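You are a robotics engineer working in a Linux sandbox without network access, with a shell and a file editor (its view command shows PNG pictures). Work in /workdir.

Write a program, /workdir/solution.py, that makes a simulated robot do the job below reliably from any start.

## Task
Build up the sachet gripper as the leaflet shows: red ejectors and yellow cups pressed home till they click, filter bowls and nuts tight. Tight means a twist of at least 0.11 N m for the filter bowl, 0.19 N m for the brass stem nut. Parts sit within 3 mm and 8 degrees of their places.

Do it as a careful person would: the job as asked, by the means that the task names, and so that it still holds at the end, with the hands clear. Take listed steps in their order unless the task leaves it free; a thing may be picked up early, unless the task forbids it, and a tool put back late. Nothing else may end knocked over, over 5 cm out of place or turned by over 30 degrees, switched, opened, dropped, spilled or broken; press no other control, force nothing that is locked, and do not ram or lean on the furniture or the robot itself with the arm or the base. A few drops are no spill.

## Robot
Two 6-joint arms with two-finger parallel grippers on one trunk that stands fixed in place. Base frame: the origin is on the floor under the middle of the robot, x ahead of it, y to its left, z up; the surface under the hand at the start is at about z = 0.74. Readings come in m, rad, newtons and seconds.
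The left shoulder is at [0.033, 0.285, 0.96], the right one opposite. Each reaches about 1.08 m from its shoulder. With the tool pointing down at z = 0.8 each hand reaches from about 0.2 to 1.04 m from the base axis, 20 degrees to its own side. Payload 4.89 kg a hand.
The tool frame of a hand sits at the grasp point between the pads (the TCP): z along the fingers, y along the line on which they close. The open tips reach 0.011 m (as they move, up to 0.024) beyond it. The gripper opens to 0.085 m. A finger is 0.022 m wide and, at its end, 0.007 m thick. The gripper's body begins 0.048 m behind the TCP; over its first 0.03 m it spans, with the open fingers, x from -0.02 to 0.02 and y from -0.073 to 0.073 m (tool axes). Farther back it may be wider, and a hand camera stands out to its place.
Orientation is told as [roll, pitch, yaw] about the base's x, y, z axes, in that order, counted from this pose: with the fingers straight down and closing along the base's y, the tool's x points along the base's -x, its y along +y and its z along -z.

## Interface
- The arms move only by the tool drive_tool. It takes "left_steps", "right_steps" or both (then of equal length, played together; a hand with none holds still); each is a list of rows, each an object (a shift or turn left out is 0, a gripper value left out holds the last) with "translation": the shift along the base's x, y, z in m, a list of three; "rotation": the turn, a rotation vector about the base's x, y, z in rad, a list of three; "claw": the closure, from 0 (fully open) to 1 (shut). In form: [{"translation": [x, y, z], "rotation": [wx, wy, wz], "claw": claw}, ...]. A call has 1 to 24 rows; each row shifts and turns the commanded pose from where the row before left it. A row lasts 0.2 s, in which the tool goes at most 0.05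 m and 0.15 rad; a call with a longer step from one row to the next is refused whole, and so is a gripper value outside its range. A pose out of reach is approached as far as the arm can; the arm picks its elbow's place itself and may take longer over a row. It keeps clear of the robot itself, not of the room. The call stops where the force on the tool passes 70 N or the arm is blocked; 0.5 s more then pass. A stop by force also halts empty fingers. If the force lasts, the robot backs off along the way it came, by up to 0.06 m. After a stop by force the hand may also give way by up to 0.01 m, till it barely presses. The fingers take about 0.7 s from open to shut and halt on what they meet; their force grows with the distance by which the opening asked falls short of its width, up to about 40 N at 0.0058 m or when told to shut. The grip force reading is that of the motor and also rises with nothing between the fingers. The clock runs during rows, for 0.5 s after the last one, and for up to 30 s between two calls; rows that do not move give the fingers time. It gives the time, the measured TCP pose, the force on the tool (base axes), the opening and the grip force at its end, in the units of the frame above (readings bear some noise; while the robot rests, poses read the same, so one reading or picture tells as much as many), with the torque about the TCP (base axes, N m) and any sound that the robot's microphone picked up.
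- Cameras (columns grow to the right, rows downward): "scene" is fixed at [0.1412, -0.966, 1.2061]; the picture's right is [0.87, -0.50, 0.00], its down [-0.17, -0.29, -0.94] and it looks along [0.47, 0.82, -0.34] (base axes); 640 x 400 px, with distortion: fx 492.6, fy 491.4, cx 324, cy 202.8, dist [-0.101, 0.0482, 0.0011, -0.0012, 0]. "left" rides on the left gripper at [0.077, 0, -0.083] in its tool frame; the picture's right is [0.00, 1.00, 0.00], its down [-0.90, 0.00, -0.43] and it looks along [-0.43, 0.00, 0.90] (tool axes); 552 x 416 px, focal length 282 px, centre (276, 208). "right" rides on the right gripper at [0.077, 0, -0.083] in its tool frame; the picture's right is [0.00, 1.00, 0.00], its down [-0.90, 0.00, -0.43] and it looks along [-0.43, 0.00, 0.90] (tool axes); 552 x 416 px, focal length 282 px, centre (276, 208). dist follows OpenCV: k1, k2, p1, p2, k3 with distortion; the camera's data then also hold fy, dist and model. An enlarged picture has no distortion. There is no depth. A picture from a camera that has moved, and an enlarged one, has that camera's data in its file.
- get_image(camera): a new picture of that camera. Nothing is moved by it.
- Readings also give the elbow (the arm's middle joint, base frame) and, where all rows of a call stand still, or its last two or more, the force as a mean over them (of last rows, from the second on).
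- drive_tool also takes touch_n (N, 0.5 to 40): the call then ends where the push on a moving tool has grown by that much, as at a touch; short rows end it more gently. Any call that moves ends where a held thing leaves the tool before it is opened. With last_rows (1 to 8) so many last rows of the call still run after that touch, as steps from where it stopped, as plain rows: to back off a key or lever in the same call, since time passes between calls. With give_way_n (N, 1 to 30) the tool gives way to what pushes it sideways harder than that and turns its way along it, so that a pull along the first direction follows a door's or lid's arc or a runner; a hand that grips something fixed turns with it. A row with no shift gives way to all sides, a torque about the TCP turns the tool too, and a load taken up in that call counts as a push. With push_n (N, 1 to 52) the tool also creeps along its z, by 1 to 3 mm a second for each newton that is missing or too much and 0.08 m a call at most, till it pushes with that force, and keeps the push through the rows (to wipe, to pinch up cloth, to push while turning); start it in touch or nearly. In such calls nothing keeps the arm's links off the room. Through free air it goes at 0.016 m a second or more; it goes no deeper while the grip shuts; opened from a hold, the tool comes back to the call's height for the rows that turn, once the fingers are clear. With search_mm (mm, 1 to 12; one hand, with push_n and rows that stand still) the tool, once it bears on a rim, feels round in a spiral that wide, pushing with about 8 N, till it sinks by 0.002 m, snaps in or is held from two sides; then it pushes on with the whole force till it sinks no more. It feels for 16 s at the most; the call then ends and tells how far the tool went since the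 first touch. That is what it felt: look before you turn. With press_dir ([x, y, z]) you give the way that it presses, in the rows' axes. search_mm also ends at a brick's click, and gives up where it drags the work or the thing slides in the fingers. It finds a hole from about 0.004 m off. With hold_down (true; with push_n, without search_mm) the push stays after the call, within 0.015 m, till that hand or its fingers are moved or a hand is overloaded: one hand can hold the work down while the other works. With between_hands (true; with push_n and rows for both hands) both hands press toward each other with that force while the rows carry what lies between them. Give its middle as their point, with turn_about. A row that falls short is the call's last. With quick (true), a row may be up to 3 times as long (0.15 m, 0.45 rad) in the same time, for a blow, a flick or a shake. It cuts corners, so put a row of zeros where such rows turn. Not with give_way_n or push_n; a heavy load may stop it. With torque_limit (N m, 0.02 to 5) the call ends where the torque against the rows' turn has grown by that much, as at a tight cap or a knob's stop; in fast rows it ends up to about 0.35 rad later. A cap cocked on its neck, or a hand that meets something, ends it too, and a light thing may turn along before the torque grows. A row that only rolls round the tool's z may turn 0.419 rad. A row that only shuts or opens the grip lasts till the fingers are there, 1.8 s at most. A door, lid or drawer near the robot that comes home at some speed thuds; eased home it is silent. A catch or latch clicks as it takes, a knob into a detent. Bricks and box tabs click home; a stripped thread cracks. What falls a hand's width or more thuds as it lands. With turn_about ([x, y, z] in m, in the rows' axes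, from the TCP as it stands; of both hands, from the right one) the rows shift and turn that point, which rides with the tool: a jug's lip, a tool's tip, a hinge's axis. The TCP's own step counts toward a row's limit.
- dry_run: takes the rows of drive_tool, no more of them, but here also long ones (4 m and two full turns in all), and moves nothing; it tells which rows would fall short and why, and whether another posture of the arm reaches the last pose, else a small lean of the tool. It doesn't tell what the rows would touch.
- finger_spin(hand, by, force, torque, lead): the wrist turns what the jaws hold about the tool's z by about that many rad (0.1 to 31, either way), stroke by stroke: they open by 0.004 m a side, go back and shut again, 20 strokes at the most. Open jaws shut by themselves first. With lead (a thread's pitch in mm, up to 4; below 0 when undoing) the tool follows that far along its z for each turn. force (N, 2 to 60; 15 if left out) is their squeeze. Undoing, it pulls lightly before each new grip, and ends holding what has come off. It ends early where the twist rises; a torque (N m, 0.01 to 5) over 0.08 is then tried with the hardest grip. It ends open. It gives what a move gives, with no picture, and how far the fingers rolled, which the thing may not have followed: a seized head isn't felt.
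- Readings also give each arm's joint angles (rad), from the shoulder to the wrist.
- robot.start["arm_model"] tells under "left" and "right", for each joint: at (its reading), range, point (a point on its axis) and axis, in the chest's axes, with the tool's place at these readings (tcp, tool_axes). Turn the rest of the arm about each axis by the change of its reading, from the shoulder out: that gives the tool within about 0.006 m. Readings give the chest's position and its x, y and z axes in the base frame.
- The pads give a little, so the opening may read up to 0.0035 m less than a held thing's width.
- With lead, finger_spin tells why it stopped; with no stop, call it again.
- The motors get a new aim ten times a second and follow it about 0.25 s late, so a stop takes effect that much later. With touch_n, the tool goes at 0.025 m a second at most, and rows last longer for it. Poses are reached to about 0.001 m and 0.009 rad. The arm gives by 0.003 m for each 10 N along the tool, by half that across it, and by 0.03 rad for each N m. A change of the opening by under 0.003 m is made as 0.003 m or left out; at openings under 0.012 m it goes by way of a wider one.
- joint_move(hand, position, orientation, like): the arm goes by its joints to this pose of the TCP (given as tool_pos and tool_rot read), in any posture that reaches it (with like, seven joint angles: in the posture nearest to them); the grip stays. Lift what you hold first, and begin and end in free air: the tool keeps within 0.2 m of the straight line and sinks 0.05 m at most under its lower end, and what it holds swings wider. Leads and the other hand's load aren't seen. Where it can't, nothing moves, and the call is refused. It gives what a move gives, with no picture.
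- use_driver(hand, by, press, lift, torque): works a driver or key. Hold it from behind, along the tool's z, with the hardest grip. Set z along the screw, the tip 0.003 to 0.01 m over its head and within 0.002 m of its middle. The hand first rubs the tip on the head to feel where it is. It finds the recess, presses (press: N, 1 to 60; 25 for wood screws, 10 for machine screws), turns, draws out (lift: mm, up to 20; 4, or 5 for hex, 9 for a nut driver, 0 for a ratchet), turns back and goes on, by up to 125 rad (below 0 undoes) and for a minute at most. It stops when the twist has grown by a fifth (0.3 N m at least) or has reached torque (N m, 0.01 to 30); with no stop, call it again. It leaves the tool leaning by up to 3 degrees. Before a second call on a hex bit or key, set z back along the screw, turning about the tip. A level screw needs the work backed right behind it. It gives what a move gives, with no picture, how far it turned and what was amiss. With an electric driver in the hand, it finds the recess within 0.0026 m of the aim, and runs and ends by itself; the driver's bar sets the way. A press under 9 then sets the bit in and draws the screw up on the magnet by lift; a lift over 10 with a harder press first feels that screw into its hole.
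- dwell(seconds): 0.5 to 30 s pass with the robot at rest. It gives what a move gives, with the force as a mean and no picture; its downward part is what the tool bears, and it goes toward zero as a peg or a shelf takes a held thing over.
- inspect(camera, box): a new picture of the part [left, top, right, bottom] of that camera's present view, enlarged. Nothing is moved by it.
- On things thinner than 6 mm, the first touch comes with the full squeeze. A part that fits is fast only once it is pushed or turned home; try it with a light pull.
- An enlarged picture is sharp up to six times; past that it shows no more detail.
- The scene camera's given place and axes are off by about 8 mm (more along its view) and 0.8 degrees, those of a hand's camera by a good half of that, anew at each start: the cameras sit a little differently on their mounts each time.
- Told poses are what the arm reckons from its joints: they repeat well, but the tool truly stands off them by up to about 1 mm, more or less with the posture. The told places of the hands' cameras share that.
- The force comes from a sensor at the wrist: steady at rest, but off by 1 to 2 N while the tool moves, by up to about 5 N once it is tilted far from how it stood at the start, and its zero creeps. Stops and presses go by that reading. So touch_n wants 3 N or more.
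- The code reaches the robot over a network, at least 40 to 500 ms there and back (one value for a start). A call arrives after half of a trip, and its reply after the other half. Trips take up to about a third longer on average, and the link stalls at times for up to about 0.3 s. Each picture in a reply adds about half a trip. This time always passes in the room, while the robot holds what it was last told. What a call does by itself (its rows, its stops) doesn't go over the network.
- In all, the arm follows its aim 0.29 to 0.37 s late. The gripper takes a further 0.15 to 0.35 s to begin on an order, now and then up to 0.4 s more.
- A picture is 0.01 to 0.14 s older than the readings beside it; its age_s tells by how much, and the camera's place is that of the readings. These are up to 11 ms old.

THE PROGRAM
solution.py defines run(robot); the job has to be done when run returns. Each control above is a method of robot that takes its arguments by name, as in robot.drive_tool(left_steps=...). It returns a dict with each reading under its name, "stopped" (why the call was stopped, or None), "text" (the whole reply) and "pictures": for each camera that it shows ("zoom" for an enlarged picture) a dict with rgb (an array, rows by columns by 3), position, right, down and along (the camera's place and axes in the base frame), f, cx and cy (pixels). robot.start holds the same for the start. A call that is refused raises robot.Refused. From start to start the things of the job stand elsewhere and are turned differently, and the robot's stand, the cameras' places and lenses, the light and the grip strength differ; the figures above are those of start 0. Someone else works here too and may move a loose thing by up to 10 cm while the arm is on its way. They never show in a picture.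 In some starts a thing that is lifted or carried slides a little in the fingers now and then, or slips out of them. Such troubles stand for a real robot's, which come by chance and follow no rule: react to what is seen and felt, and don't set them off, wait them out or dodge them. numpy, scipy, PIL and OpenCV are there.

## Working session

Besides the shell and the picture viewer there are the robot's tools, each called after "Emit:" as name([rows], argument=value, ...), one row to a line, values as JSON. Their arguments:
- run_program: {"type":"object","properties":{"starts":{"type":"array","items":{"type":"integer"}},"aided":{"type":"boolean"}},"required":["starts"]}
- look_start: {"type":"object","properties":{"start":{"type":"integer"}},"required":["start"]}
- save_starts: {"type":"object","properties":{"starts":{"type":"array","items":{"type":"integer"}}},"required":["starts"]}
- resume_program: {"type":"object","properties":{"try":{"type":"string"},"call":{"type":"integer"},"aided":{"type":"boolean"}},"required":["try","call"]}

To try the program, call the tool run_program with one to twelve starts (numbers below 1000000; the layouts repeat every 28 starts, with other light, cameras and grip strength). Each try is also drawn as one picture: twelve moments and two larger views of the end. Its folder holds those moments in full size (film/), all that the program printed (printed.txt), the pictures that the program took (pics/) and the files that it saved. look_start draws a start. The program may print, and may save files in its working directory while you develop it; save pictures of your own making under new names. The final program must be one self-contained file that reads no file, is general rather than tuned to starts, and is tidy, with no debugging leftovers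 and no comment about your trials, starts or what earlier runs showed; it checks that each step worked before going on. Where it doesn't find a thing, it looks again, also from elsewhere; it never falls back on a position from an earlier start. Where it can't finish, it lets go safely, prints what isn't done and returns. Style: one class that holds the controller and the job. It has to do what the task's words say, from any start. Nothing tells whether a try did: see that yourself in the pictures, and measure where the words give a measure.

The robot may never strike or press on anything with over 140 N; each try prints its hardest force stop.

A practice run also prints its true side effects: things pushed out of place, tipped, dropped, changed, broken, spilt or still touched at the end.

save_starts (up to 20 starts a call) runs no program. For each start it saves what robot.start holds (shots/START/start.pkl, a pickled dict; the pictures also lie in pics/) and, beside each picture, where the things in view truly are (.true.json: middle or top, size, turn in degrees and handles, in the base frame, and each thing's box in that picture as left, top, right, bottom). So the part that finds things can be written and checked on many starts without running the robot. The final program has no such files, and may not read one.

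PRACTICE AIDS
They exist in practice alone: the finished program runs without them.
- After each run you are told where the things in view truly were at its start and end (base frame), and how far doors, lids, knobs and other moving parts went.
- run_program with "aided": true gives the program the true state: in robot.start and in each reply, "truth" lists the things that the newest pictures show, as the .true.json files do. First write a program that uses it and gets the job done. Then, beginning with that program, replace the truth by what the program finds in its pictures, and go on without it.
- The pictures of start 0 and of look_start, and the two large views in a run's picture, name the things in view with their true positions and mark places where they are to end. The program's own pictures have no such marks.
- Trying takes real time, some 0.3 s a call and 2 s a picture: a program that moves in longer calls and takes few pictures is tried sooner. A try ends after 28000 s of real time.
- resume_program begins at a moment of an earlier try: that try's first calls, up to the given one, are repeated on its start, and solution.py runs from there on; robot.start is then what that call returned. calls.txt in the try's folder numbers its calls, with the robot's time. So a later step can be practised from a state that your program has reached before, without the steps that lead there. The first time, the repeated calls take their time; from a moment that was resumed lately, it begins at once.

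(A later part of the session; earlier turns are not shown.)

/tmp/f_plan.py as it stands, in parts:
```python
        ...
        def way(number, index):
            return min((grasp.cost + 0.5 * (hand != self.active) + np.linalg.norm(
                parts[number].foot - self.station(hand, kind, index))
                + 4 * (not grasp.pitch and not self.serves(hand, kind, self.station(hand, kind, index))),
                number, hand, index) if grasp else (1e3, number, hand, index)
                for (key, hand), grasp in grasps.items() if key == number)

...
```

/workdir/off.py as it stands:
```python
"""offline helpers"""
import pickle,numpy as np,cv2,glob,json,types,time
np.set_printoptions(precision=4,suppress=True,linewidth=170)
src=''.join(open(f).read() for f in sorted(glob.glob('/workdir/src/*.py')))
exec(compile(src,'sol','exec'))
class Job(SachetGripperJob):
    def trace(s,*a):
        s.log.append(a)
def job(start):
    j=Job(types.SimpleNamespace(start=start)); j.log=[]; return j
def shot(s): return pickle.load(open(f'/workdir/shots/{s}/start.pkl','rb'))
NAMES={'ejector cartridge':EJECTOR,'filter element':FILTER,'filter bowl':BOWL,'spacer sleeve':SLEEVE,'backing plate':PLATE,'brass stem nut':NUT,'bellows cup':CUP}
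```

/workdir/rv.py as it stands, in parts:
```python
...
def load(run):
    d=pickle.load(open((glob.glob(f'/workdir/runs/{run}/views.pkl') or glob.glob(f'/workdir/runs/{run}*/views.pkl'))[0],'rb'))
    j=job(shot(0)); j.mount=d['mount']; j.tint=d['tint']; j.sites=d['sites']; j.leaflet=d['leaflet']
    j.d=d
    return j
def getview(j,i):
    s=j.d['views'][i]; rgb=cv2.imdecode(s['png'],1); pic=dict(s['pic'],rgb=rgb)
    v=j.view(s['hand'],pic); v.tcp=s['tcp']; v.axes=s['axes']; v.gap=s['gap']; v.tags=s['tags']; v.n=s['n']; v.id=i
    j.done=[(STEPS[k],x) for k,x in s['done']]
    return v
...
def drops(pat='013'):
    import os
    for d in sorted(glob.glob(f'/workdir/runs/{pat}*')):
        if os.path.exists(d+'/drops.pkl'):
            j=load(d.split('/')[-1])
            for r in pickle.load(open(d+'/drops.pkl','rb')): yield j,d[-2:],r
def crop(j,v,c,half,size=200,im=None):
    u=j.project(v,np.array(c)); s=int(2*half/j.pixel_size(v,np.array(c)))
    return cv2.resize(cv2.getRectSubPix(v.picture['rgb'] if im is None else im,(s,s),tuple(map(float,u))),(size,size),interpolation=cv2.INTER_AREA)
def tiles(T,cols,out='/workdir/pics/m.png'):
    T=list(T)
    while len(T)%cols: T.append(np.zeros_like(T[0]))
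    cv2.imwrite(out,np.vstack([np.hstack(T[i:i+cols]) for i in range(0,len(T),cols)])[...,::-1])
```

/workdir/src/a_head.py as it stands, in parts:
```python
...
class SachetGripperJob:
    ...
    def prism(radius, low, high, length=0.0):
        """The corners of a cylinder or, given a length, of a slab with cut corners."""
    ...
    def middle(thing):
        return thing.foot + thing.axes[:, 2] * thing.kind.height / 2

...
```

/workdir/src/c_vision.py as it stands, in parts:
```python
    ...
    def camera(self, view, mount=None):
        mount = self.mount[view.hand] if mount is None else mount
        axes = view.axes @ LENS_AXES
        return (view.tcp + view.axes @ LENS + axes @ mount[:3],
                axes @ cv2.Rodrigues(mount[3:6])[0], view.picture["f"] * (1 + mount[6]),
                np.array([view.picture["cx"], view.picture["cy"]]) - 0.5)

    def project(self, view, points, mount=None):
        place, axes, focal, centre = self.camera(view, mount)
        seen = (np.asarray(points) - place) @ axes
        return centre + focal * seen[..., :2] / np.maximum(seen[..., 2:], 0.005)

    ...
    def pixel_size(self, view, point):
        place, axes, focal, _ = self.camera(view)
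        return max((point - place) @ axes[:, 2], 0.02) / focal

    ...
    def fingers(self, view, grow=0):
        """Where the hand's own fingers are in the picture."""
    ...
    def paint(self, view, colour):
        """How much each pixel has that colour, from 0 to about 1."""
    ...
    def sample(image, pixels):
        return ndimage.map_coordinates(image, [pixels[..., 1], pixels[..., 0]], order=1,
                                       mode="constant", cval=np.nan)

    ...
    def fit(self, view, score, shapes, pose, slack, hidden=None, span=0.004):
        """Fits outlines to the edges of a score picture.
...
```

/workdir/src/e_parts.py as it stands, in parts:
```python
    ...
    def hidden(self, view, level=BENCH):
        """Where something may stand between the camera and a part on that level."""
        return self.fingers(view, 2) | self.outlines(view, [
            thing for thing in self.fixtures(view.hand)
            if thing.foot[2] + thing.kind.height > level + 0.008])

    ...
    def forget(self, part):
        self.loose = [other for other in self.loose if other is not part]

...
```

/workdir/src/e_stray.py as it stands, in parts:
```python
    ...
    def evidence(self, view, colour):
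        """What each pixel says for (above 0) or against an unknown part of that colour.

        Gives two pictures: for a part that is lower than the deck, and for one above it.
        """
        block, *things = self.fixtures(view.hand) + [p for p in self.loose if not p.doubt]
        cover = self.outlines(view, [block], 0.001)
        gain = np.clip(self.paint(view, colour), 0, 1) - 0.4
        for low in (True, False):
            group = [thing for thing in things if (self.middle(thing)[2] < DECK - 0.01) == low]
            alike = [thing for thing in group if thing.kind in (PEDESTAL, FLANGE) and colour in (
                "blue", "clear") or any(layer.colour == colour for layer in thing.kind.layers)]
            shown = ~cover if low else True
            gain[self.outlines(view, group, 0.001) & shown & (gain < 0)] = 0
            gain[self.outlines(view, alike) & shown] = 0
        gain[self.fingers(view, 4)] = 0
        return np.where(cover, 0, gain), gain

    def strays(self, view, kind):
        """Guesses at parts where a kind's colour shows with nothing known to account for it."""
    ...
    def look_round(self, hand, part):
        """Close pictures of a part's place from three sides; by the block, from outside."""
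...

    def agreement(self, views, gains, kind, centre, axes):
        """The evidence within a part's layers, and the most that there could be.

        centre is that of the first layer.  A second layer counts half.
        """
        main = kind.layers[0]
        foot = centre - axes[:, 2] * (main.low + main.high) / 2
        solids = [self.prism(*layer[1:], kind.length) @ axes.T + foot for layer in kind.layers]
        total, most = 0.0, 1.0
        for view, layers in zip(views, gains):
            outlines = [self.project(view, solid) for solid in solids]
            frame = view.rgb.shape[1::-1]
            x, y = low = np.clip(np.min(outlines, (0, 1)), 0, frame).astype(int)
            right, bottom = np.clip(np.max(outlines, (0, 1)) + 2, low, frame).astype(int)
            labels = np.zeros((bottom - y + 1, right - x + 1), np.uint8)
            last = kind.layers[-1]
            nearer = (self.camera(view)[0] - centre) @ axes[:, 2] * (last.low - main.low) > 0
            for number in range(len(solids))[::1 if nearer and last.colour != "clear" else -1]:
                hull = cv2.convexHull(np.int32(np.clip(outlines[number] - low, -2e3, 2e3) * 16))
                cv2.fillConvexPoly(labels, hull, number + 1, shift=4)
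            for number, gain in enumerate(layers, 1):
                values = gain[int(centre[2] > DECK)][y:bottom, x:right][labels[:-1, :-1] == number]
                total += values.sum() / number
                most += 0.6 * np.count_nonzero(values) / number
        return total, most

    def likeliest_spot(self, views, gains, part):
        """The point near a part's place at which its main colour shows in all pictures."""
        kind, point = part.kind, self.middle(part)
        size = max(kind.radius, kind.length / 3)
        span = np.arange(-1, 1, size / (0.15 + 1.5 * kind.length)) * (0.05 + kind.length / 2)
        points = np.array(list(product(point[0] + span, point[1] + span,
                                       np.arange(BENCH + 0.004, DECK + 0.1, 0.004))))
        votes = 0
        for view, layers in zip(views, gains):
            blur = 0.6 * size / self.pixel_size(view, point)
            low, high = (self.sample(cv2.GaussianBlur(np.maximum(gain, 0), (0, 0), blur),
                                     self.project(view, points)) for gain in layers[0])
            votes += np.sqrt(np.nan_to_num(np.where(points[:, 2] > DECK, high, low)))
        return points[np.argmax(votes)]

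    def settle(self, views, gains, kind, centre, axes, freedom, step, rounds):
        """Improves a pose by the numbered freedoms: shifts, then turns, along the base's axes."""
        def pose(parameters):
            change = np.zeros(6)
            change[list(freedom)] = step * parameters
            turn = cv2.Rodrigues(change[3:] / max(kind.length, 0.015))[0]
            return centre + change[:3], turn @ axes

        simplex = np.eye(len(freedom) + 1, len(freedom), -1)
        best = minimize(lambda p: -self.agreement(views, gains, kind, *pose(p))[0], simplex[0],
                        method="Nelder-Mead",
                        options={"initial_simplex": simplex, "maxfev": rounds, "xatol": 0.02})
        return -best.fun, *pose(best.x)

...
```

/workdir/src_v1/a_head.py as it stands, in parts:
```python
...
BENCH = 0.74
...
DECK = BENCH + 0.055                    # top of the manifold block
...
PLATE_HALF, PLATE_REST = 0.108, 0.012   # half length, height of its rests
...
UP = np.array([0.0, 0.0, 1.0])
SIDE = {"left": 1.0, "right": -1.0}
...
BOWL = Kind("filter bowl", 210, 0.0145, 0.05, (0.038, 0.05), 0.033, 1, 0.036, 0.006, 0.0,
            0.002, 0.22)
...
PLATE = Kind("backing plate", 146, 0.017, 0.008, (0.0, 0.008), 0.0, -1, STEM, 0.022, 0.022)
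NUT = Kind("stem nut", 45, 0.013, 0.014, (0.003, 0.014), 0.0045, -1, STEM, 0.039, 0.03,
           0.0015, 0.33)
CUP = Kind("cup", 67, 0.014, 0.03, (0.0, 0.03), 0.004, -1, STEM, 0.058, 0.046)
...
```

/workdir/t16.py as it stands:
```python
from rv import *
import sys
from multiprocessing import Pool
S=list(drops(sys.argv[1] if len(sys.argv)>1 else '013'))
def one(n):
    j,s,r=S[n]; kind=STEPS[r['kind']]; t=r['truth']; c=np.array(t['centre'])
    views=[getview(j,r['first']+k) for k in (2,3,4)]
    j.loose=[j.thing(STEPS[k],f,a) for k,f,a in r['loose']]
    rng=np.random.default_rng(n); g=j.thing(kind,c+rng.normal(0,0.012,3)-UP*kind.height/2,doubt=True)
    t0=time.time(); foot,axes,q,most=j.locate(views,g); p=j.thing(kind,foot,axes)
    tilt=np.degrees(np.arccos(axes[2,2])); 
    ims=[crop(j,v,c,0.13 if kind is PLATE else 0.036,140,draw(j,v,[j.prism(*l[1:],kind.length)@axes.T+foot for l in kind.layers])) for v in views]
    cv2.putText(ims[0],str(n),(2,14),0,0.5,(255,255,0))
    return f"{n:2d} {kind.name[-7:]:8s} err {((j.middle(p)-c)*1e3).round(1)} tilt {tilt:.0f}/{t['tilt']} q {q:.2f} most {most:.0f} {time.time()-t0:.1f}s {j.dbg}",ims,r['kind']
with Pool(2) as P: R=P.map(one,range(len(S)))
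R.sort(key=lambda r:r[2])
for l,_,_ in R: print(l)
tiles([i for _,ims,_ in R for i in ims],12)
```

```bash
cd /workdir && python3 - <<'E'
s=open('src/e_stray.py').read()
s=s.replace('''                total += values.sum() / number
                most += 0.6 * np.count_nonzero(values) / number''','''                total += values.sum()
                most += 0.6 * np.count_nonzero(values)''')
s=s.replace("centre is that of the first layer.  A second layer counts half.","centre is that of the first layer.")
s=s.replace('''        gain[self.fingers(view, 4)] = 0
''','''        gain *= ~self.fingers(view, 4) * (1 if colour in HUES else 0.5)
''')
open('src/e_stray.py','w').write(s)
E
sed -i 's/np.arccos(axes\[2,2\])/np.arccos(np.clip(axes[2,2],-1,1))/' t16.py; OMP_NUM_THREADS=1 python3 t16.py | grep "nut\|bowl\|cup\|ejec"
```

```text
 0 ejector  err [0.1 0.4 0. ] tilt 90/90 q 0.84 most 7599 2.7s 1.6 | 1.6:0.996 1.6z:0.997
 7 ejector  err [ 0.9 -1.6 -3. ] tilt 90/102 q 0.87 most 3309 2.5s 1.6 | 1.6:0.957 1.6z:0.963
13 ejector  err [0.6 0.4 0. ] tilt 90/90 q 0.84 most 7770 2.2s 1.6 | 1.6:0.996 1.6z:0.995
20 ejector  err [ 0.3 -0.4  0. ] tilt 90/90 q 0.83 most 6963 2.2s 1.6 | 1.6:0.997 1.6z:0.998
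26 ejector  err [-0.1 -0.2  0. ] tilt 0/0 q 0.63 most 4685 2.1s 0.0 | 0.0:1.000 0.0z:1.000
33 ejector  err [-0.   0.3  0. ] tilt 0/0 q 0.61 most 5400 2.2s 0.0 | 0.0:0.996 0.0z:0.998
38 ejector  err [-0.2  0.7  0. ] tilt 90/90 q 0.91 most 7660 2.2s 1.6 | 1.6:0.999 1.6z:1.000
45 ejector  err [-0.6 -0.9  0. ] tilt 90/90 q 0.85 most 8065 2.2s 1.6 | 1.6:0.998 1.6z:0.999
 2 er bowl  err [-0.6 -0.6 -0.5] tilt 90/90 q 0.49 most 21925 2.7s 1.6 | 1.6:0.993 1.6z:0.994
 9 er bowl  err [0.2 1.2 0. ] tilt 180/180 q 0.20 most 18609 2.7s 3.1 | 3.1:0.959 3.1z:0.999
15 er bowl  err [-0.4  0.5  0.5] tilt 90/89 q 0.44 most 23221 2.9s 1.6 | 1.6:0.979 1.6z:0.979
22 er bowl  err [-0.3  0.3 -0.5] tilt 90/90 q 0.48 most 23097 2.8s 1.6 | 1.6:0.993 1.6z:0.994
28 er bowl  err [ 0.8 -0.6 -0.5] tilt 90/90 q 0.42 most 23064 2.7s 1.6 | 1.6:0.945 1.6z:0.949
40 er bowl  err [-0.7 -0.1  0.5] tilt 90/90 q 0.51 most 20980 2.6s 1.6 | 1.6:0.999 1.6z:0.999
47 er bowl  err [-0.4 -0.7  0.5] tilt 90/90 q 0.45 most 20881 2.7s 1.6 | 1.6:0.988 1.6z:0.990
 4 tem nut  err [-0.5 -0.1 -0. ] tilt 180/180 q 0.66 most 8606 2.2s 3.1 | 0.0:0.973 0.0z:0.998 3.1:0.992 3.1z:0.998
11 tem nut  err [ 0.1 -1.   0. ] tilt 0/0 q 0.72 most 8803 2.2s 0.0 | 0.0:1.000 0.0z:1.000 3.1:0.949 3.1z:1.000
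17 tem nut  err [-0.8  0.3  0. ] tilt 0/0 q 0.76 most 9383 2.4s 0.0 | 0.0:0.997 0.0z:0.999 3.1:0.943 3.1z:0.999
23 tem nut  err [ 0.2 -0.3  0. ] tilt 0/0 q 0.72 most 8754 2.3s 0.0 | 0.0:0.994 0.0z:0.995 3.1:0.978 3.1z:0.995
30 tem nut  err [ 0.7 -0.3  0. ] tilt 0/0 q 0.69 most 8826 2.2s 0.0 | 0.0:0.998 0.0z:0.999 3.1:0.968 3.1z:0.999
36 tem nut  err [1.1 0.  0. ] tilt 0/180 q 0.69 most 4095 2.0s 0.0 | 0.0:0.987 0.0z:0.991 3.1:0.984 3.1z:0.991 1.6:0.867 1.6z:0.887 -1.6:0.827
42 tem nut  err [0.6 0.8 0. ] tilt 0/0 q 0.72 most 8739 2.1s 0.0 | 0.0:0.988 0.0z:0.999 3.1:0.915 3.1z:0.999
49 tem nut  err [ 0.  -0.1  0. ] tilt 0/0 q 0.70 most 8474 2.1s 0.0 | 0.0:0.981 0.0z:0.982 3.1:0.943 3.1z:0.982
 5 cup      err [-0.2 -0.3  0. ] tilt 0/0 q 0.31 most 12575 2.1s 0.0 | 0.0:0.987 0.0z:0.988
18 cup      err [0.6 0.7 0. ] tilt 90/92 q 0.66 most 13353 2.4s 1.6 | 1.6:0.972 1.6z:0.977
24 cup      err [-0.1  0.3  0. ] tilt 180/180 q 0.92 most 11604 2.6s 3.1 | 3.1:0.983 3.1z:0.996
31 cup      err [-0.4 -0.7  0. ] tilt 90/90 q 0.74 most 13287 2.4s 1.6 | 1.6:0.980 1.6z:0.980
43 cup      err [-0.5 -0.1  0. ] tilt 0/0 q 0.53 most 11423 2.4s 0.0 | 0.0:0.999 0.0z:1.000
50 cup      err [-1.   0.2  0. ] tilt 90/90 q 0.74 most 13331 2.5s 1.6 | 1.6:0.979 1.6z:0.982
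```

```bash
cd /workdir && cat > t17.py <<'E'
from rv import *
T=[]
def ring(j,v,top):
    r,a=np.meshgrid(np.arange(0.0072,0.0108,0.0003),np.arange(48)*np.pi/24)
    P=np.dstack([r*np.cos(a),r*np.sin(a),0*r])+top
    u=j.project(v,P); g=j.sample(np.log(v.rgb.mean(-1)+5),u)
    ok=(j.sample(np.float32(j.hidden(v,top[2]-0.014)),u)<0.01).all(1)
    return np.ptp(g[ok],axis=1)
for j,s,r in drops():
    if r['kind']!=5: continue
    c=np.array(r['truth']['centre']); o=[]
    for k in (2,3,4):
        v=getview(j,r['first']+k); o.append(ring(j,v,c+0.007*UP)); T.append(crop(j,v,c,0.02,200))
    print(s,r['truth']['tilt'],[len(x) for x in o],np.percentile(np.concatenate(o),[25,50,75]).round(2))
for d in sorted(glob.glob('runs/012*')):
    j=load(d[5:]); L=[]
    for i,s in enumerate(j.d['views']):
        for t in s['tags']:
            if t['tag']=='look' and t['kind']==5:
                v=getview(j,i); x=ring(j,v,t['foot']+0.014*UP); L.append(round(float(np.median(x)),2) if len(x) else None)
    print(d,L)
tiles(T,6)
E
python3 t17.py
```

```text
56 180 [48, 48, 48] [0.15 0.22 0.33]
57 0 [48, 48, 48] [0.02 0.03 0.06]
58 0 [48, 44, 48] [0.03 0.04 0.05]
59 0 [48, 48, 48] [0.02 0.02 0.03]
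60 0 [48, 48, 48] [0.02 0.03 0.04]
62 180 [0, 33, 24] [0.22 0.41 0.76]
63 0 [48, 48, 48] [0.02 0.03 0.05]
65 0 [48, 48, 37] [0.03 0.04 0.05]
runs/012_start28 [0.04, 0.04, 0.05]
runs/012_start29 []
runs/012_start30 []
runs/012_start31 [0.05, 0.04, 0.04]
runs/012_start32 [0.03, 0.03, 0.04, 0.03, 0.03, 0.04, 0.04, 0.04, 0.04, 0.04, 0.04, 0.04, 0.04, 0.03, 0.04, 0.04]
runs/012_start34 [0.03, 0.03, 0.03]
runs/012_start35 []
runs/012_start36 [0.05, 0.05, 0.03, 0.03]
runs/012_start37 [0.04, 0.03, 0.03]
runs/012_start38 [0.03, 0.03, 0.03]
runs/012_start40 [0.04, 0.05, 0.04, 0.04]
runs/012_start41 [0.03, 0.02, 0.06, 0.03]
```

View /workdir/pics/m.png

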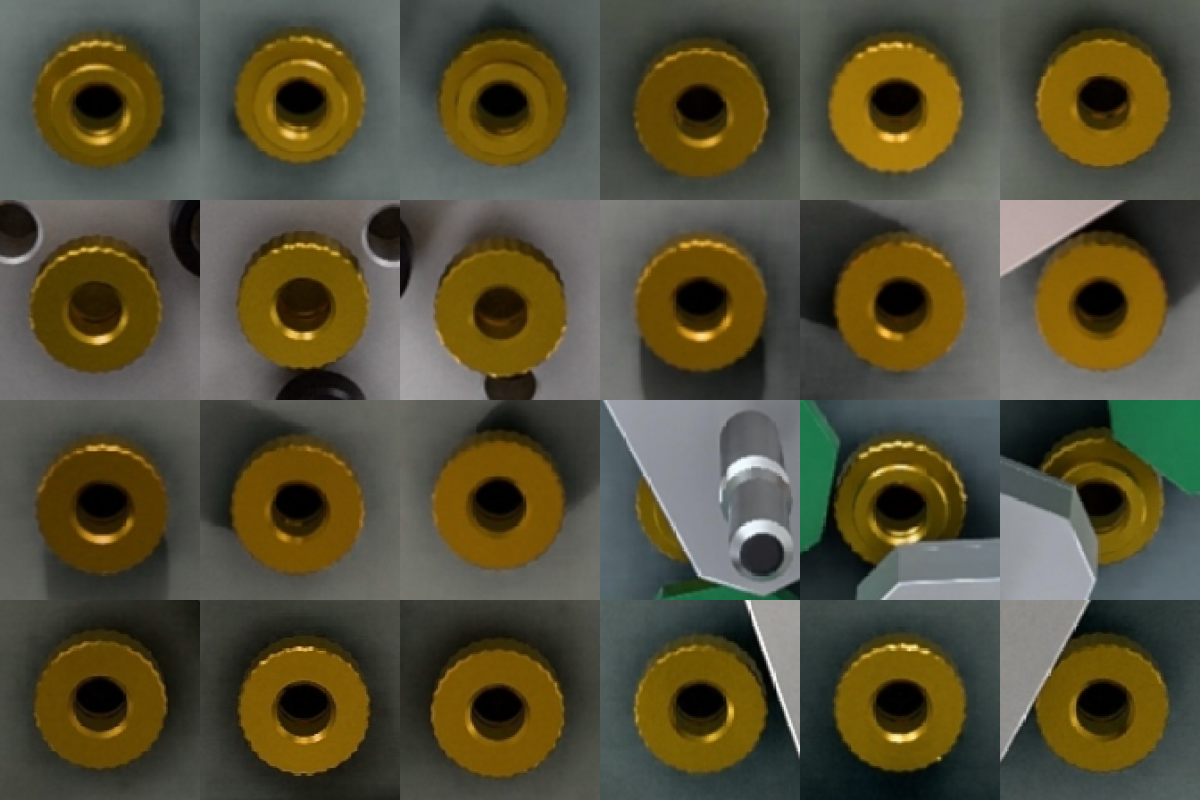

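```bash
cd /workdir && python3 - <<'E'
s=open('src/e_stray.py').read()
a=s.index('    def agreement('); b=s.index('    def likeliest_spot(')
s=s[:a]+'''    def agreement(self, views, gains, kind, centre, axes, grow=0.0):
        """The evidence within a part's layers, and how much of it there is either way.

        centre is that of the first layer.
        """
        main, last = kind.layers[0], kind.layers[-1]
        foot = centre - axes[:, 2] * (main.low + main.high) / 2
        solids = [self.prism(radius + grow, low - grow * (low == 0),
                             high + grow * (high == kind.height), kind.length) @ axes.T + foot
                  for _, radius, low, high in kind.layers]
        sums = np.zeros(2)
        for view, layers in zip(views, gains):
            outlines = [self.project(view, solid) for solid in solids]
            frame = view.rgb.shape[1::-1]
            x, y = corner = np.clip(np.min(outlines, (0, 1)), 0, frame).astype(int)
            right, bottom = np.clip(np.max(outlines, (0, 1)) + 2, corner, frame).astype(int)
            labels = np.zeros((bottom - y + 1, right - x + 1), np.uint8)
            nearer = (self.camera(view)[0] - centre) @ axes[:, 2] * (last.low - main.low) > 0
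            for number in range(len(solids))[::1 if nearer and last.colour != "clear" else -1]:
                hull = cv2.convexHull(np.int32(np.clip(outlines[number] - corner, -2e3, 2e3) * 16))
                cv2.fillConvexPoly(labels, hull, number + 1, shift=4)
            for number, gain in enumerate(layers, 1):
                values = gain[int(centre[2] > DECK)][y:bottom, x:right][labels[:-1, :-1] == number]
                sums += values.sum(), np.abs(values).sum()
        return sums

'''+s[b:]
a=s.index('    def settle(')
s=s[:a]+'''    def settle(self, views, gains, kind, pose, freedom, step, rounds=150):
        """Improves a pose by the numbered freedoms: shifts, then turns, on the base's axes."""
        def changed(parameters):
            change = np.zeros(6)
            change[list(freedom)] = step * parameters
            turn = cv2.Rodrigues(change[3:] / max(kind.length, 0.015))[0]
            return pose[0] + change[:3], turn @ pose[1]

        simplex = np.eye(len(freedom) + 1, len(freedom), -1)
        best = minimize(lambda p: -self.agreement(views, gains, kind, *changed(p))[0], simplex[0],
                        method="Nelder-Mead",
                        options={"initial_simplex": simplex, "maxfev": rounds, "xatol": 0.02})
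        return -best.fun, changed(best.x)

    def shows_collar(self, views, centre):
        """Whether a nut's upper face has the step of its collar."""
        radii, angles = np.meshgrid(np.arange(0.0072, 0.0108, 0.0003), np.arange(48) * np.pi / 24)
        spokes = np.dstack([radii * np.cos(angles), radii * np.sin(angles), 0 * radii + 0.006])
        steps = []
        for view in views:
            pixels = self.project(view, spokes + centre)
            brass = self.sample(cv2.blur(self.paint(view, "brass"), (5, 5)), pixels) > 0.3
            steps += list(np.ptp(self.sample(np.log(view.rgb.mean(-1) + 5), pixels)[brass.all(1)], 1))
        return len(steps) > 10 and np.median(steps) > 0.11

    def resting_poses(self, kind, centre, axes):
        """Poses near that one with the part square, on a known level or not, and their freedoms."""
        lift = (kind.layers[0].low + kind.layers[0].high) / 2
        levels = [BENCH, DECK] + [DECK + PLATE.seat + PLATE.height] * ((PLATE, 0) in self.done)
        rises = {0: lift}
        if kind is PLATE:
            levels = [BENCH, BENCH + PLATE_REST]
        else:
            rises.update({np.pi / 2: kind.radius, -np.pi / 2: kind.radius, np.pi: kind.height - lift})
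        for pitch, rise in rises.items():
            square = self.turn(np.arctan2(*axes[1::-1, 0 if kind is PLATE else 2]), pitch)
            level = min(levels, key=lambda level: abs(level + rise - centre[2]))
            yield (np.r_[centre[:2], level + rise], square), (0, 1, 5)
            yield (centre, square), (0, 1, 2, 5)

    def locate(self, views, part):
        """The foot and axes that agree best with several pictures; None if no such part shows.

        A pose with fewer freedoms is preferred where it does nearly as well.
        """
        kind, main = part.kind, part.kind.layers[0]
        gains = [[self.evidence(view, layer.colour) for layer in kind.layers] for view in views]
        size = max(kind.radius, kind.length / 3)
        if kind is PLATE:
            starts = [self.turn(yaw) for yaw in np.arange(8) * np.pi / 8]
        else:
            starts = [self.turn(0, 0), self.turn(0, np.pi)] + [
                self.turn(yaw, np.pi / 2) for yaw in np.arange(8) * np.pi / 4]
        spot = self.likeliest_spot(views, gains, part)
        fits = [self.settle(views, gains, kind, (spot, axes), range(6), size / 2) for axes in starts]
        for keep, step in ((4, 0.3), (3, -0.15), (2, 0.08)):
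            fits = [self.settle(views, gains, kind, pose, range(6), step * size, 250)
                    for _, pose in sorted(fits, key=lambda fit: -fit[0])[:keep]]
        total, free = max(fits, key=lambda fit: fit[0])
        leeway = 0.015 if kind is PLATE else 0.07 if kind in (BOWL, NUT, CUP) else 0.03
        fits = [(total * (1 - leeway), free)]
        for pose, freedom in self.resting_poses(kind, *free):
            total, pose = self.settle(views, gains, kind, pose, freedom, 0.002)
            fits.append((total * (1 - leeway / 2 * (2 in freedom)), pose))
        centre, axes = max(fits, key=lambda fit: fit[0])[1]
        if kind is NUT and abs(axes[2, 2]) > 0.7:
            sense = -1 if self.shows_collar(views, centre) else 1
            centre, axes = max(fits, key=lambda fit: fit[0] * (sense * fit[1][1][2, 2] > 0.7))[1]
        inside = self.agreement(views, gains, kind, centre, axes)
        around = self.agreement(views, gains, kind, centre, axes, 0.003) - inside
        seen = inside[0] * self.pixel_size(views[1], centre) ** 2 / (np.pi * kind.radius ** 2)
        self.trace("locate", kind.name, seen, inside[0] / max(inside[1], 1), around[0] / max(around[1], 1))
        if seen < 0.25 or inside[0] < 0.4 * inside[1] or around[0] > -0.3 * around[1]:
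            return None
        if len(kind.layers) == 1 and axes[2, 2] < 0:    # both ends are alike
            axes = axes * [1, -1, -1]
        return centre - axes[:, 2] * (main.low + main.high) / 2, axes

    def examine(self, part):
        """Settles whether a part in doubt is there, and how it lies."""
        point = self.middle(part)
        hand = min(SIDE, key=lambda hand: np.linalg.norm(point - self.pivot[hand])
                   + 0.15 * (hand != self.active))
        self.forget(part)
        for _ in range(2):
            pose = self.locate(self.look_round(hand, part), part)
            if pose is None:
                return False
            part.foot, part.axes = pose
            if np.linalg.norm(self.middle(part) - point) < 0.03:
                break
        part.doubt, part.examined, part.sure = False, True, 1.0
        self.loose.append(part)
        self.trace("examined", part, part.axes[:, 2])
        return True
'''
open('src/e_stray.py','w').write(s)
s=open('t16.py').read()
s=s.replace("foot,axes,q,most=j.locate(views,g);","res=j.locate(views,g); foot,axes=res or (c,np.eye(3)); q=np.round(j.log[-1][2:],2); j.bare[:]=True; j.dbg='REJECTED' if res is None else ''\n    for k in (0,1):\n        v=getview(j,r['first']+k); st=j.strays(v,kind); j.dbg+=' | '+' '.join(f'{np.linalg.norm((j.middle(x)-c)[:2])*1e3:.0f}({x.sure:.2f})' for x in st[:6])\n   ").replace("q {q:.2f} most {most:.0f}","q {q}")
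open('t16.py','w').write(s)
E
OMP_NUM_THREADS=1 python3 t16.py
```

```text
 0 ejector  err [0.1 0.4 0. ] tilt 90/90 q [ 3.97  0.95 -1.02] 3.1s  | 8(0.69) | 10(0.72)
 7 ejector  err [ 0.3 -1.3  2.3] tilt 110/102 q [ 1.93  0.99 -0.95] 2.8s  | 10(0.70) | 
13 ejector  err [0.6 0.4 0. ] tilt 90/90 q [ 3.99  0.95 -1.01] 2.8s  | 6(0.69) | 8(0.76)
20 ejector  err [ 0.3 -0.4  0. ] tilt 90/90 q [ 3.58  0.97 -1.02] 2.9s  |  | 
26 ejector  err [-0.1 -0.2  0. ] tilt 0/0 q [ 1.74  0.8  -1.  ] 2.8s  | 8(0.65) | 
33 ejector  err [-0.   0.3  0. ] tilt 0/0 q [ 1.84  0.79 -1.02] 2.9s  | 16(0.78) | 279(0.13) 8(0.63)
38 ejector  err [-0.2  0.7  0. ] tilt 90/90 q [ 4.51  0.97 -0.97] 3.0s  | 9(0.66) | 10(0.66)
45 ejector  err [-0.6 -0.9  0. ] tilt 90/90 q [ 4.18  0.96 -1.04] 2.8s  |  | 8(0.59)
 1 element  err [ 0.2 -0.6  0. ] tilt 90/90 q [ 3.42  0.97 -0.97] 2.2s  | 1(0.86) 554(0.59) 622(0.48) 640(0.18) | 152(0.23) 2(1.00) 347(0.69)
 8 element  err [0.7 1.  0. ] tilt 0/0 q [ 1.2   0.98 -0.81] 2.0s  | 536(0.13) 17(0.97) 26(0.14) 82(0.75) 185(0.22) 496(0.61) | 6(0.47) 343(0.63) 459(0.21)
14 element  err [0.  0.5 0. ] tilt 90/90 q [ 3.43  0.98 -0.98] 1.9s  | 150(0.30) 0(0.83) 531(0.33) 494(0.13) | 301(0.20) 268(0.23) 4(0.72) 477(0.36) 243(0.15)
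21 element  err [0.2 0.6 0. ] tilt 90/90 q [ 3.22  0.95 -0.98] 2.1s  | 6(0.53) 520(0.12) | 168(0.42) 273(0.41) 25(0.29) 473(0.18) 8(0.40) 145(0.23)
27 element  err [0.2 0.2 0. ] tilt 0/0 q [ 1.34  0.79 -0.99] 2.1s  | 136(0.78) 124(0.54) 5(0.50) 508(0.71) 506(0.15) 597(0.81) | 199(0.78) 168(0.17) 141(0.82) 20(0.29) 106(0.40) 273(0.89)
34 element  err [-0.4  0.9  0. ] tilt 90/90 q [ 2.69  0.85 -1.  ] 1.9s  | 175(0.29) 188(0.12) 3(0.72) 460(0.32) | 333(0.64) 1(0.88) 34(0.14) 366(0.99) 383(0.35) 333(0.16)
39 element  err [-0.2 -0.4  0. ] tilt 90/90 q [ 1.86  0.94 -0.99] 1.8s  | 373(0.12) 7(0.50) 160(0.22) 429(0.55) 479(0.20) 523(0.14) | 6(0.63) 64(0.33) 128(0.57) 415(0.62) 481(0.23) 516(0.78)
46 element  err [-0.  -0.3  0. ] tilt 90/90 q [ 2.04  0.67 -1.  ] 1.8s  | 712(0.37) | 0(0.91) 533(0.17)
 2 er bowl  err [-0.6 -0.6 -0.5] tilt 90/90 q [ 1.92  0.94 -1.05] 3.4s  | 18(0.40) | 
 9 er bowl  err [ 0.9  0.5 -2.9] tilt 180/180 q [ 0.96  0.78 -1.2 ] 3.4s  |  | 
15 er bowl  err [-0.4  0.5  0.5] tilt 90/89 q [ 1.73  0.9  -0.9 ] 3.5s  |  | 18(0.29)
22 er bowl  err [-0.3  0.3 -0.5] tilt 90/90 q [ 1.89  0.92 -1.06] 3.6s  |  | 23(0.23)
28 er bowl  err [ 0.8 -0.6 -0.5] tilt 90/90 q [ 2.15  0.86 -1.1 ] 3.5s  | 22(0.50) | 20(0.39)
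40 er bowl  err [-0.7 -0.   0.5] tilt 90/90 q [ 1.93  0.95 -1.04] 3.4s  |  | 
47 er bowl  err [-0.3 -0.5  0.5] tilt 90/90 q [ 1.66  0.9  -1.05] 3.3s  |  | 
 3  sleeve  err [-1.2 -0.9  0. ] tilt 0/0 q [ 2.14  0.93 -0.92] 1.9s  | 1(0.84) | 1(0.72)
10  sleeve  err [0.5 0.5 0. ] tilt 90/90 q [ 2.58  0.99 -0.95] 2.0s  | 2(0.80) | 2(0.78)
16  sleeve  err [-0.3 -0.2  0. ] tilt 0/0 q [ 1.31  0.87 -0.94] 1.8s  | 3(0.81) | 158(0.33) 5(0.53)
29  sleeve  err [-0.3  0.4  0. ] tilt 0/0 q [ 1.98  0.9  -0.97] 1.9s  |  | 1(0.99)
35  sleeve  err [-0.3 -0.1  0. ] tilt 0/0 q [ 1.98  0.91 -0.95] 2.0s  | 2(0.78) | 2(0.95)
41  sleeve  err [0.7 0.1 0. ] tilt 90/90 q [ 2.74  0.99 -0.9 ] 2.0s  | 1(0.70) | 1(0.68) 620(0.91)
48  sleeve  err [-0.2 -0.1  0. ] tilt 90/90 q [ 2.76  0.99 -0.92] 2.0s  | 1(0.65) | 
 6 g plate  err [-0.5 -0.3  0.7] tilt 0/0 q [10.92  0.96 -0.98] 2.0s  | 10(0.47) | 19(0.74)
12 g plate  err [-0.3 -1.6  0. ] tilt 0/0 q [12.44  0.97 -0.83] 1.8s  | 22(0.92) | 66(0.27)
19 g plate  err [0.1 0.5 1.7] tilt 12/14 q [11.87  0.98 -0.53] 1.7s  | 21(0.97) | 
25 g plate  err [ 0.4 -0.6  0. ] tilt 0/0 q [12.78  0.98 -0.87] 1.8s  | 68(0.38) | 22(0.97)
32 g plate  err [ 0.5 -0.9 -2.2] tilt 0/20 q [ 9.26  0.91 -0.97] 1.6s  | 67(0.35) | 26(0.90)
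37 g plate  err [0.8 0.  0.8] tilt 5/176 q [12.56  0.98 -0.91] 1.8s  | 22(0.96) | 79(0.30)
44 g plate  err [ 0.2 -0.1  0. ] tilt 0/0 q [13.15  0.97 -0.92] 1.9s  | 22(0.82) | 14(0.76)
51 g plate  err [ 0.1 -0.6  0. ] tilt 0/0 q [13.03  0.98 -0.72] 1.8s  | 18(0.91) | 70(0.37)
 4 tem nut  err [-0.6 -0.3 -0. ] tilt 180/180 q [ 1.38  0.77 -1.  ] 2.9s  | 2(0.73) | 2(0.79) 197(0.17)
11 tem nut  err [ 0.1 -1.   0. ] tilt 0/0 q [ 1.49  0.82 -1.  ] 2.8s  | 2(0.82) | 2(0.95)
17 tem nut  err [-0.8  0.4  0. ] tilt 0/0 q [ 1.58  0.91 -0.99] 2.8s  | 0(0.92) | 182(0.20) 1(0.78)
23 tem nut  err [ 0.2 -0.3  0. ] tilt 0/0 q [ 1.47  0.84 -1.  ] 2.8s  | 144(0.19) 11(0.31) | 144(0.22) 1(0.75)
30 tem nut  err [ 0.7 -0.3  0. ] tilt 0/0 q [ 1.42  0.8  -1.  ] 2.8s  | 10(0.48) | 1(0.94)
36 tem nut  err [ 0.9 -0.1 -0. ] tilt 180/180 q [ 0.68  0.79 -0.98] 2.8s  |  | 16(0.18)
42 tem nut  err [0.6 0.8 0. ] tilt 0/0 q [ 1.51  0.82 -0.96] 2.8s  | 173(0.31) 2(1.00) | 215(0.23)
49 tem nut  err [ 0.  -0.1  0. ] tilt 0/0 q [ 1.4  0.8 -1. ] 2.8s  | 1(0.84) 49(0.32) | 50(0.26) 1(0.74)
 5 cup      err [-0.2 -0.3  0. ] tilt 0/0 q [ 0.79  0.72 -1.71] 2.6s  | 14(0.57) | 
18 cup      err [0.6 0.7 0. ] tilt 90/92 q [ 1.75  0.88 -0.8 ] 3.3s  | 6(0.89) | 8(0.78)
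24 cup      err [-0.1  0.3  0. ] tilt 180/180 q [ 2.09  0.98 -0.8 ] 3.2s  | 28(0.51) | 3(0.87)
31 cup      err [-0.4 -0.7  0. ] tilt 90/90 q [ 2.02  0.95 -0.64] 3.0s  | 6(0.89) | 5(0.90)
43 cup      err [-0.5 -0.1  0. ] tilt 0/0 q [ 1.29  0.94 -1.15] 3.1s  | 13(0.48) | 
50 cup      err [-1.   0.2  0. ] tilt 90/90 q [ 2.05  0.95 -0.72] 3.2s  | 4(0.95) | 
```

```bash
cd /workdir; ls; ls src src_v1; wc -l src/* src_v1/*; cat mk.sh; cat src/a_head.py
```

```text
__pycache__
ba0.py
c0.npy
dev.py
lib.py
mk.sh
mont.py
off.py
pics
runs
rv.py
shots
slides.py
solution.py
src
src_v1
start0
t1.py
t10.py
t11.py
t12.py
t13.py
t14.py
t15.py
t16.py
t17.py
t2.py
t3.py
t4.py
t5.py
t6.py
t7.py
t8.py
t9.py
truth.py
x_drop.py
x_stat.py
src:
a_head.py
b_motion.py
c_vision.py
d_block.py
e_parts.py
e_stray.py

src_v1:
a_head.py
b_motion.py
c_vision.py
d_block.py
e_parts.py
f_plan.py
g_job.py
   171 src/a_head.py
   121 src/b_motion.py
   218 src/c_vision.py
    90 src/d_block.py
   190 src/e_parts.py
   196 src/e_stray.py
   140 src_v1/a_head.py
    99 src_v1/b_motion.py
   191 src_v1/c_vision.py
    89 src_v1/d_block.py
   167 src_v1/e_parts.py
   145 src_v1/f_plan.py
   279 src_v1/g_job.py
  2096 total
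#!/bin/bash
cd /workdir; cat src/*.py dev.py $1 > solution.py; python3 -m py_compile solution.py && date
"""Builds up the sachet gripper with two arms and their hand cameras.

The order is the leaflet's: ejectors, filter elements, filter bowls, spacer
sleeves, backing plate, stem nuts, cups.  A part that has fallen, or that can
only be taken with a leaning hand, is first stood on a free spot of the bench.
Lengths are in m, angles in rad.
"""
from collections import Counter, namedtuple
from itertools import permutations, product
from types import SimpleNamespace

import cv2
import numpy as np
from scipy import ndimage
from scipy.optimize import least_squares, minimize
from scipy.spatial import KDTree
from scipy.spatial.transform import Rotation

BENCH = 0.74
BENCH_TINT = np.array([0.9, 1.0, 0.97], np.float32)
CELL = 0.004                            # the map of the bench
CELLS = np.stack(np.meshgrid(np.arange(0.1, 1.04, CELL), np.arange(-0.9, 0.7, CELL)), -1)
DECK = BENCH + 0.055                    # top of the manifold block
PITCH, ROW = 0.085, 0.042               # between stations, between rows
MARKS = np.array([(x, k * PITCH, z) for k in (-1, 0, 1)        # bosses and holes
                  for x, z in ((ROW, 0.005), (0, -0.0005))])
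PLATE_REST = 0.012                      # height of the rests on which the plate waits

CLEAR = DECK + 0.09                     # what travels stays above this height
HOVER = CLEAR + 0.03
OPEN, PAD = 0.085, 0.011                # widest gap, half a finger's width
REACH = (0.27, 0.86)                    # easy range from an arm's first axis
LENS = np.array([0.077, 0.0, -0.083])   # the hand camera in the tool frame, and its axes
LENS_AXES = np.array([[0, -0.9028, -0.43], [1, 0, 0], [0, -0.43, 0.9028]])
WRIST = 2.85                            # roll used to either side
LEAN = (-0.58, 0.99)                    # the tool's pitch, camera low and high: a quarter turn
DOWN = np.diag([-1.0, 1.0, -1.0])
UP = np.array([0.0, 0.0, 1.0])
SIDE = {"left": 1.0, "right": -1.0}
HUES = {"red": (2, 17), "orange": (26, 10), "brass": (45, 10), "yellow": (67, 17),
        "green": (146, 17), "blue": (210, 17)}                 # middle and width, in degrees

# A thing is a stack of layers, the most telling first.  With a (half) length it is a
# slab and its radius is half its width.
# grip: the fingertips above its foot; row: where it goes on the block;
# entry, rest, seat: its foot above the deck where it meets its counterpart, where it
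# stops under a light push, and when it is home; lead, torque: of its thread.
Layer = namedtuple("Layer", "colour radius low high")
Kind = namedtuple("Kind", "name radius height layers length grip row entry rest seat lead torque",
                  defaults=[0.0] * 8)
BLOCK = Kind("block", 0.06, 0.022, (), 0.11)
PEDESTAL = Kind("pedestal", 0.035, 0.033, (), 0.055)
FLANGE = Kind("flange", 0.05, 0.006, (), 0.072)
BOSS = Kind("boss", 0.01, 0.01, ())
STEM = Kind("stem", 0.005, 0.06, (Layer("white", 0.005, 0, 0.06),))
EJECTOR = Kind("ejector", 0.008, 0.036,
               (Layer("red", 0.008, 0.016, 0.036), Layer("brass", 0.0055, 0, 0.016)),
               grip=0.021, row=0, entry=0.0, rest=-0.004, seat=-0.016)
FILTER = Kind("filter element", 0.006, 0.036, (Layer("white", 0.006, 0, 0.036),),
              grip=0.018, row=1, entry=0.01, rest=0.0, seat=0.0)
BOWL = Kind("filter bowl", 0.0145, 0.05,
            (Layer("blue", 0.0145, 0.038, 0.05), Layer("clear", 0.014, 0, 0.038)),
            grip=0.033, row=1, entry=0.036, rest=0.006, seat=0.0, lead=0.002, torque=0.22)
SLEEVE = Kind("spacer sleeve", 0.01, 0.022, (Layer("orange", 0.01, 0, 0.022),),
              grip=0.006, row=-1, entry=0.06, rest=0.0, seat=0.0)
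PLATE = Kind("backing plate", 0.017, 0.008, (Layer("green", 0.017, 0, 0.008),), 0.108,
             grip=0.0, row=-1, entry=0.06, rest=0.022, seat=0.022)
NUT = Kind("stem nut", 0.013, 0.014,
           (Layer("brass", 0.013, 0.003, 0.014), Layer("brass", 0.009, 0, 0.003)),
           grip=0.0045, row=-1, entry=0.06, rest=0.039, seat=0.03, lead=0.0015, torque=0.33)
CUP = Kind("cup", 0.014, 0.03,
           (Layer("yellow", 0.014, 0, 0.018), Layer("white", 0.0125, 0.018, 0.03)),
           grip=0.004, row=-1, entry=0.06, rest=0.058, seat=0.046)
STEPS = (EJECTOR, FILTER, BOWL, SLEEVE, PLATE, NUT, CUP)


class SachetGripperJob:
    """The controller and the job."""

    class GiveUp(Exception):
        """The job cannot be finished."""

    class Dropped(Exception):
        """The load has left the fingers."""

    def __init__(self, robot):
        self.robot = robot
        self.state = dict(robot.start)
        chest = np.array(robot.start["chest position"])
        self.pivot = {hand: chest + robot.start["arm_model"][hand]["point"][0] for hand in SIDE}
        self.mount = {hand: np.zeros(7) for hand in SIDE}   # shift, turn, focal error
        self.pitch = {hand: 0.0 for hand in SIDE}
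        self.tint = {}
        self.sites = {}         # hand -> the block's x, y, yaw as that hand sees it
        self.leaflet = np.zeros((0, 2))                     # points along its foot
        self.bare = np.zeros(CELLS.shape[:2], bool)         # where the bench has been seen
        self.loose = []
        self.done = []          # (kind, station)
        self.misses = Counter()     # (hand, kind, station) -> failed tries
        self.active = None
        self.load = None

    # ---------------------------------------------------------------- geometry

    @staticmethod
    def turn(yaw, pitch=0.0):
        return Rotation.from_euler("yz", [pitch, yaw]).as_matrix()

    @staticmethod
    def wrap(angle, period=2 * np.pi):
        return (angle + period / 2) % period - period / 2

    @staticmethod
    def prism(radius, low, high, length=0.0):
        """The corners of a cylinder or, given a length, of a slab with cut corners."""
        if length:
            rim = [(i * x, j * y) for x, y in ((length - 0.008, radius), (length, radius - 0.008))
                   for i in (1, -1) for j in (1, -1)]
        else:
            angle = np.linspace(0, 2 * np.pi, 40, endpoint=False)
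            rim = radius * np.c_[np.cos(angle), np.sin(angle)]
        return np.vstack([np.c_[rim, np.full(len(rim), level)] for level in (low, high)])

    @staticmethod
    def thing(kind, foot, axes=np.eye(3), doubt=False):
        """doubt: how it lies is not known yet; tried: the grasps that failed on it."""
        return SimpleNamespace(kind=kind, foot=np.array(foot, float), axes=axes, doubt=doubt,
                               examined=False, sure=0.0, worth=0.0, tried=[])

    def body(self, thing):
        kind = thing.kind
        return self.prism(kind.radius, 0, kind.height, kind.length) @ thing.axes.T + thing.foot

    @staticmethod
    def middle(thing):
        return thing.foot + thing.axes[:, 2] * thing.kind.height / 2

    @staticmethod
    def upright(thing):
        return thing.axes[2, 2] > 0.999

    def site(self, hand):
        return self.sites.get(hand, next(iter(self.sites.values())))

    def on_block(self, site, points):
        """Block coordinates (origin on the deck's middle) to base coordinates."""
        return np.asarray(points) @ self.turn(site[2]).T + [site[0], site[1], DECK]

    def in_block(self, site, points):
        return (np.asarray(points)[..., :2] - site[:2]) @ self.turn(site[2])[:2, :2]

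    def block_distance(self, hand, points):
        outside = np.abs(self.in_block(self.site(hand), points)) - [BLOCK.radius, BLOCK.length]
        return np.linalg.norm(np.maximum(outside, 0), axis=-1)

    def mounted(self, hand, kind, place):
        site = self.site(hand)
        return self.thing(kind, self.on_block(site, place), self.turn(site[2] + np.pi / 2))

    def station(self, hand, kind, index):
        """A part as it is to end."""
        return self.mounted(hand, kind, [kind.row * ROW, index * PITCH, kind.seat])

    def fixtures(self, hand):
        """The block first, then what it stands on and all that is fitted to it."""
        places = [(BLOCK, [0, 0, -BLOCK.height])]
        places += [(kind, [0, 0, BENCH - DECK]) for kind in (PEDESTAL, FLANGE)]
        places += [(kind, [x, index * PITCH, 0])
                   for kind, x in ((STEM, -ROW), (BOSS, ROW)) for index in (-1, 0, 1)]
        return ([self.mounted(hand, *place) for place in places]
                + [self.station(hand, *entry) for entry in self.done])
```

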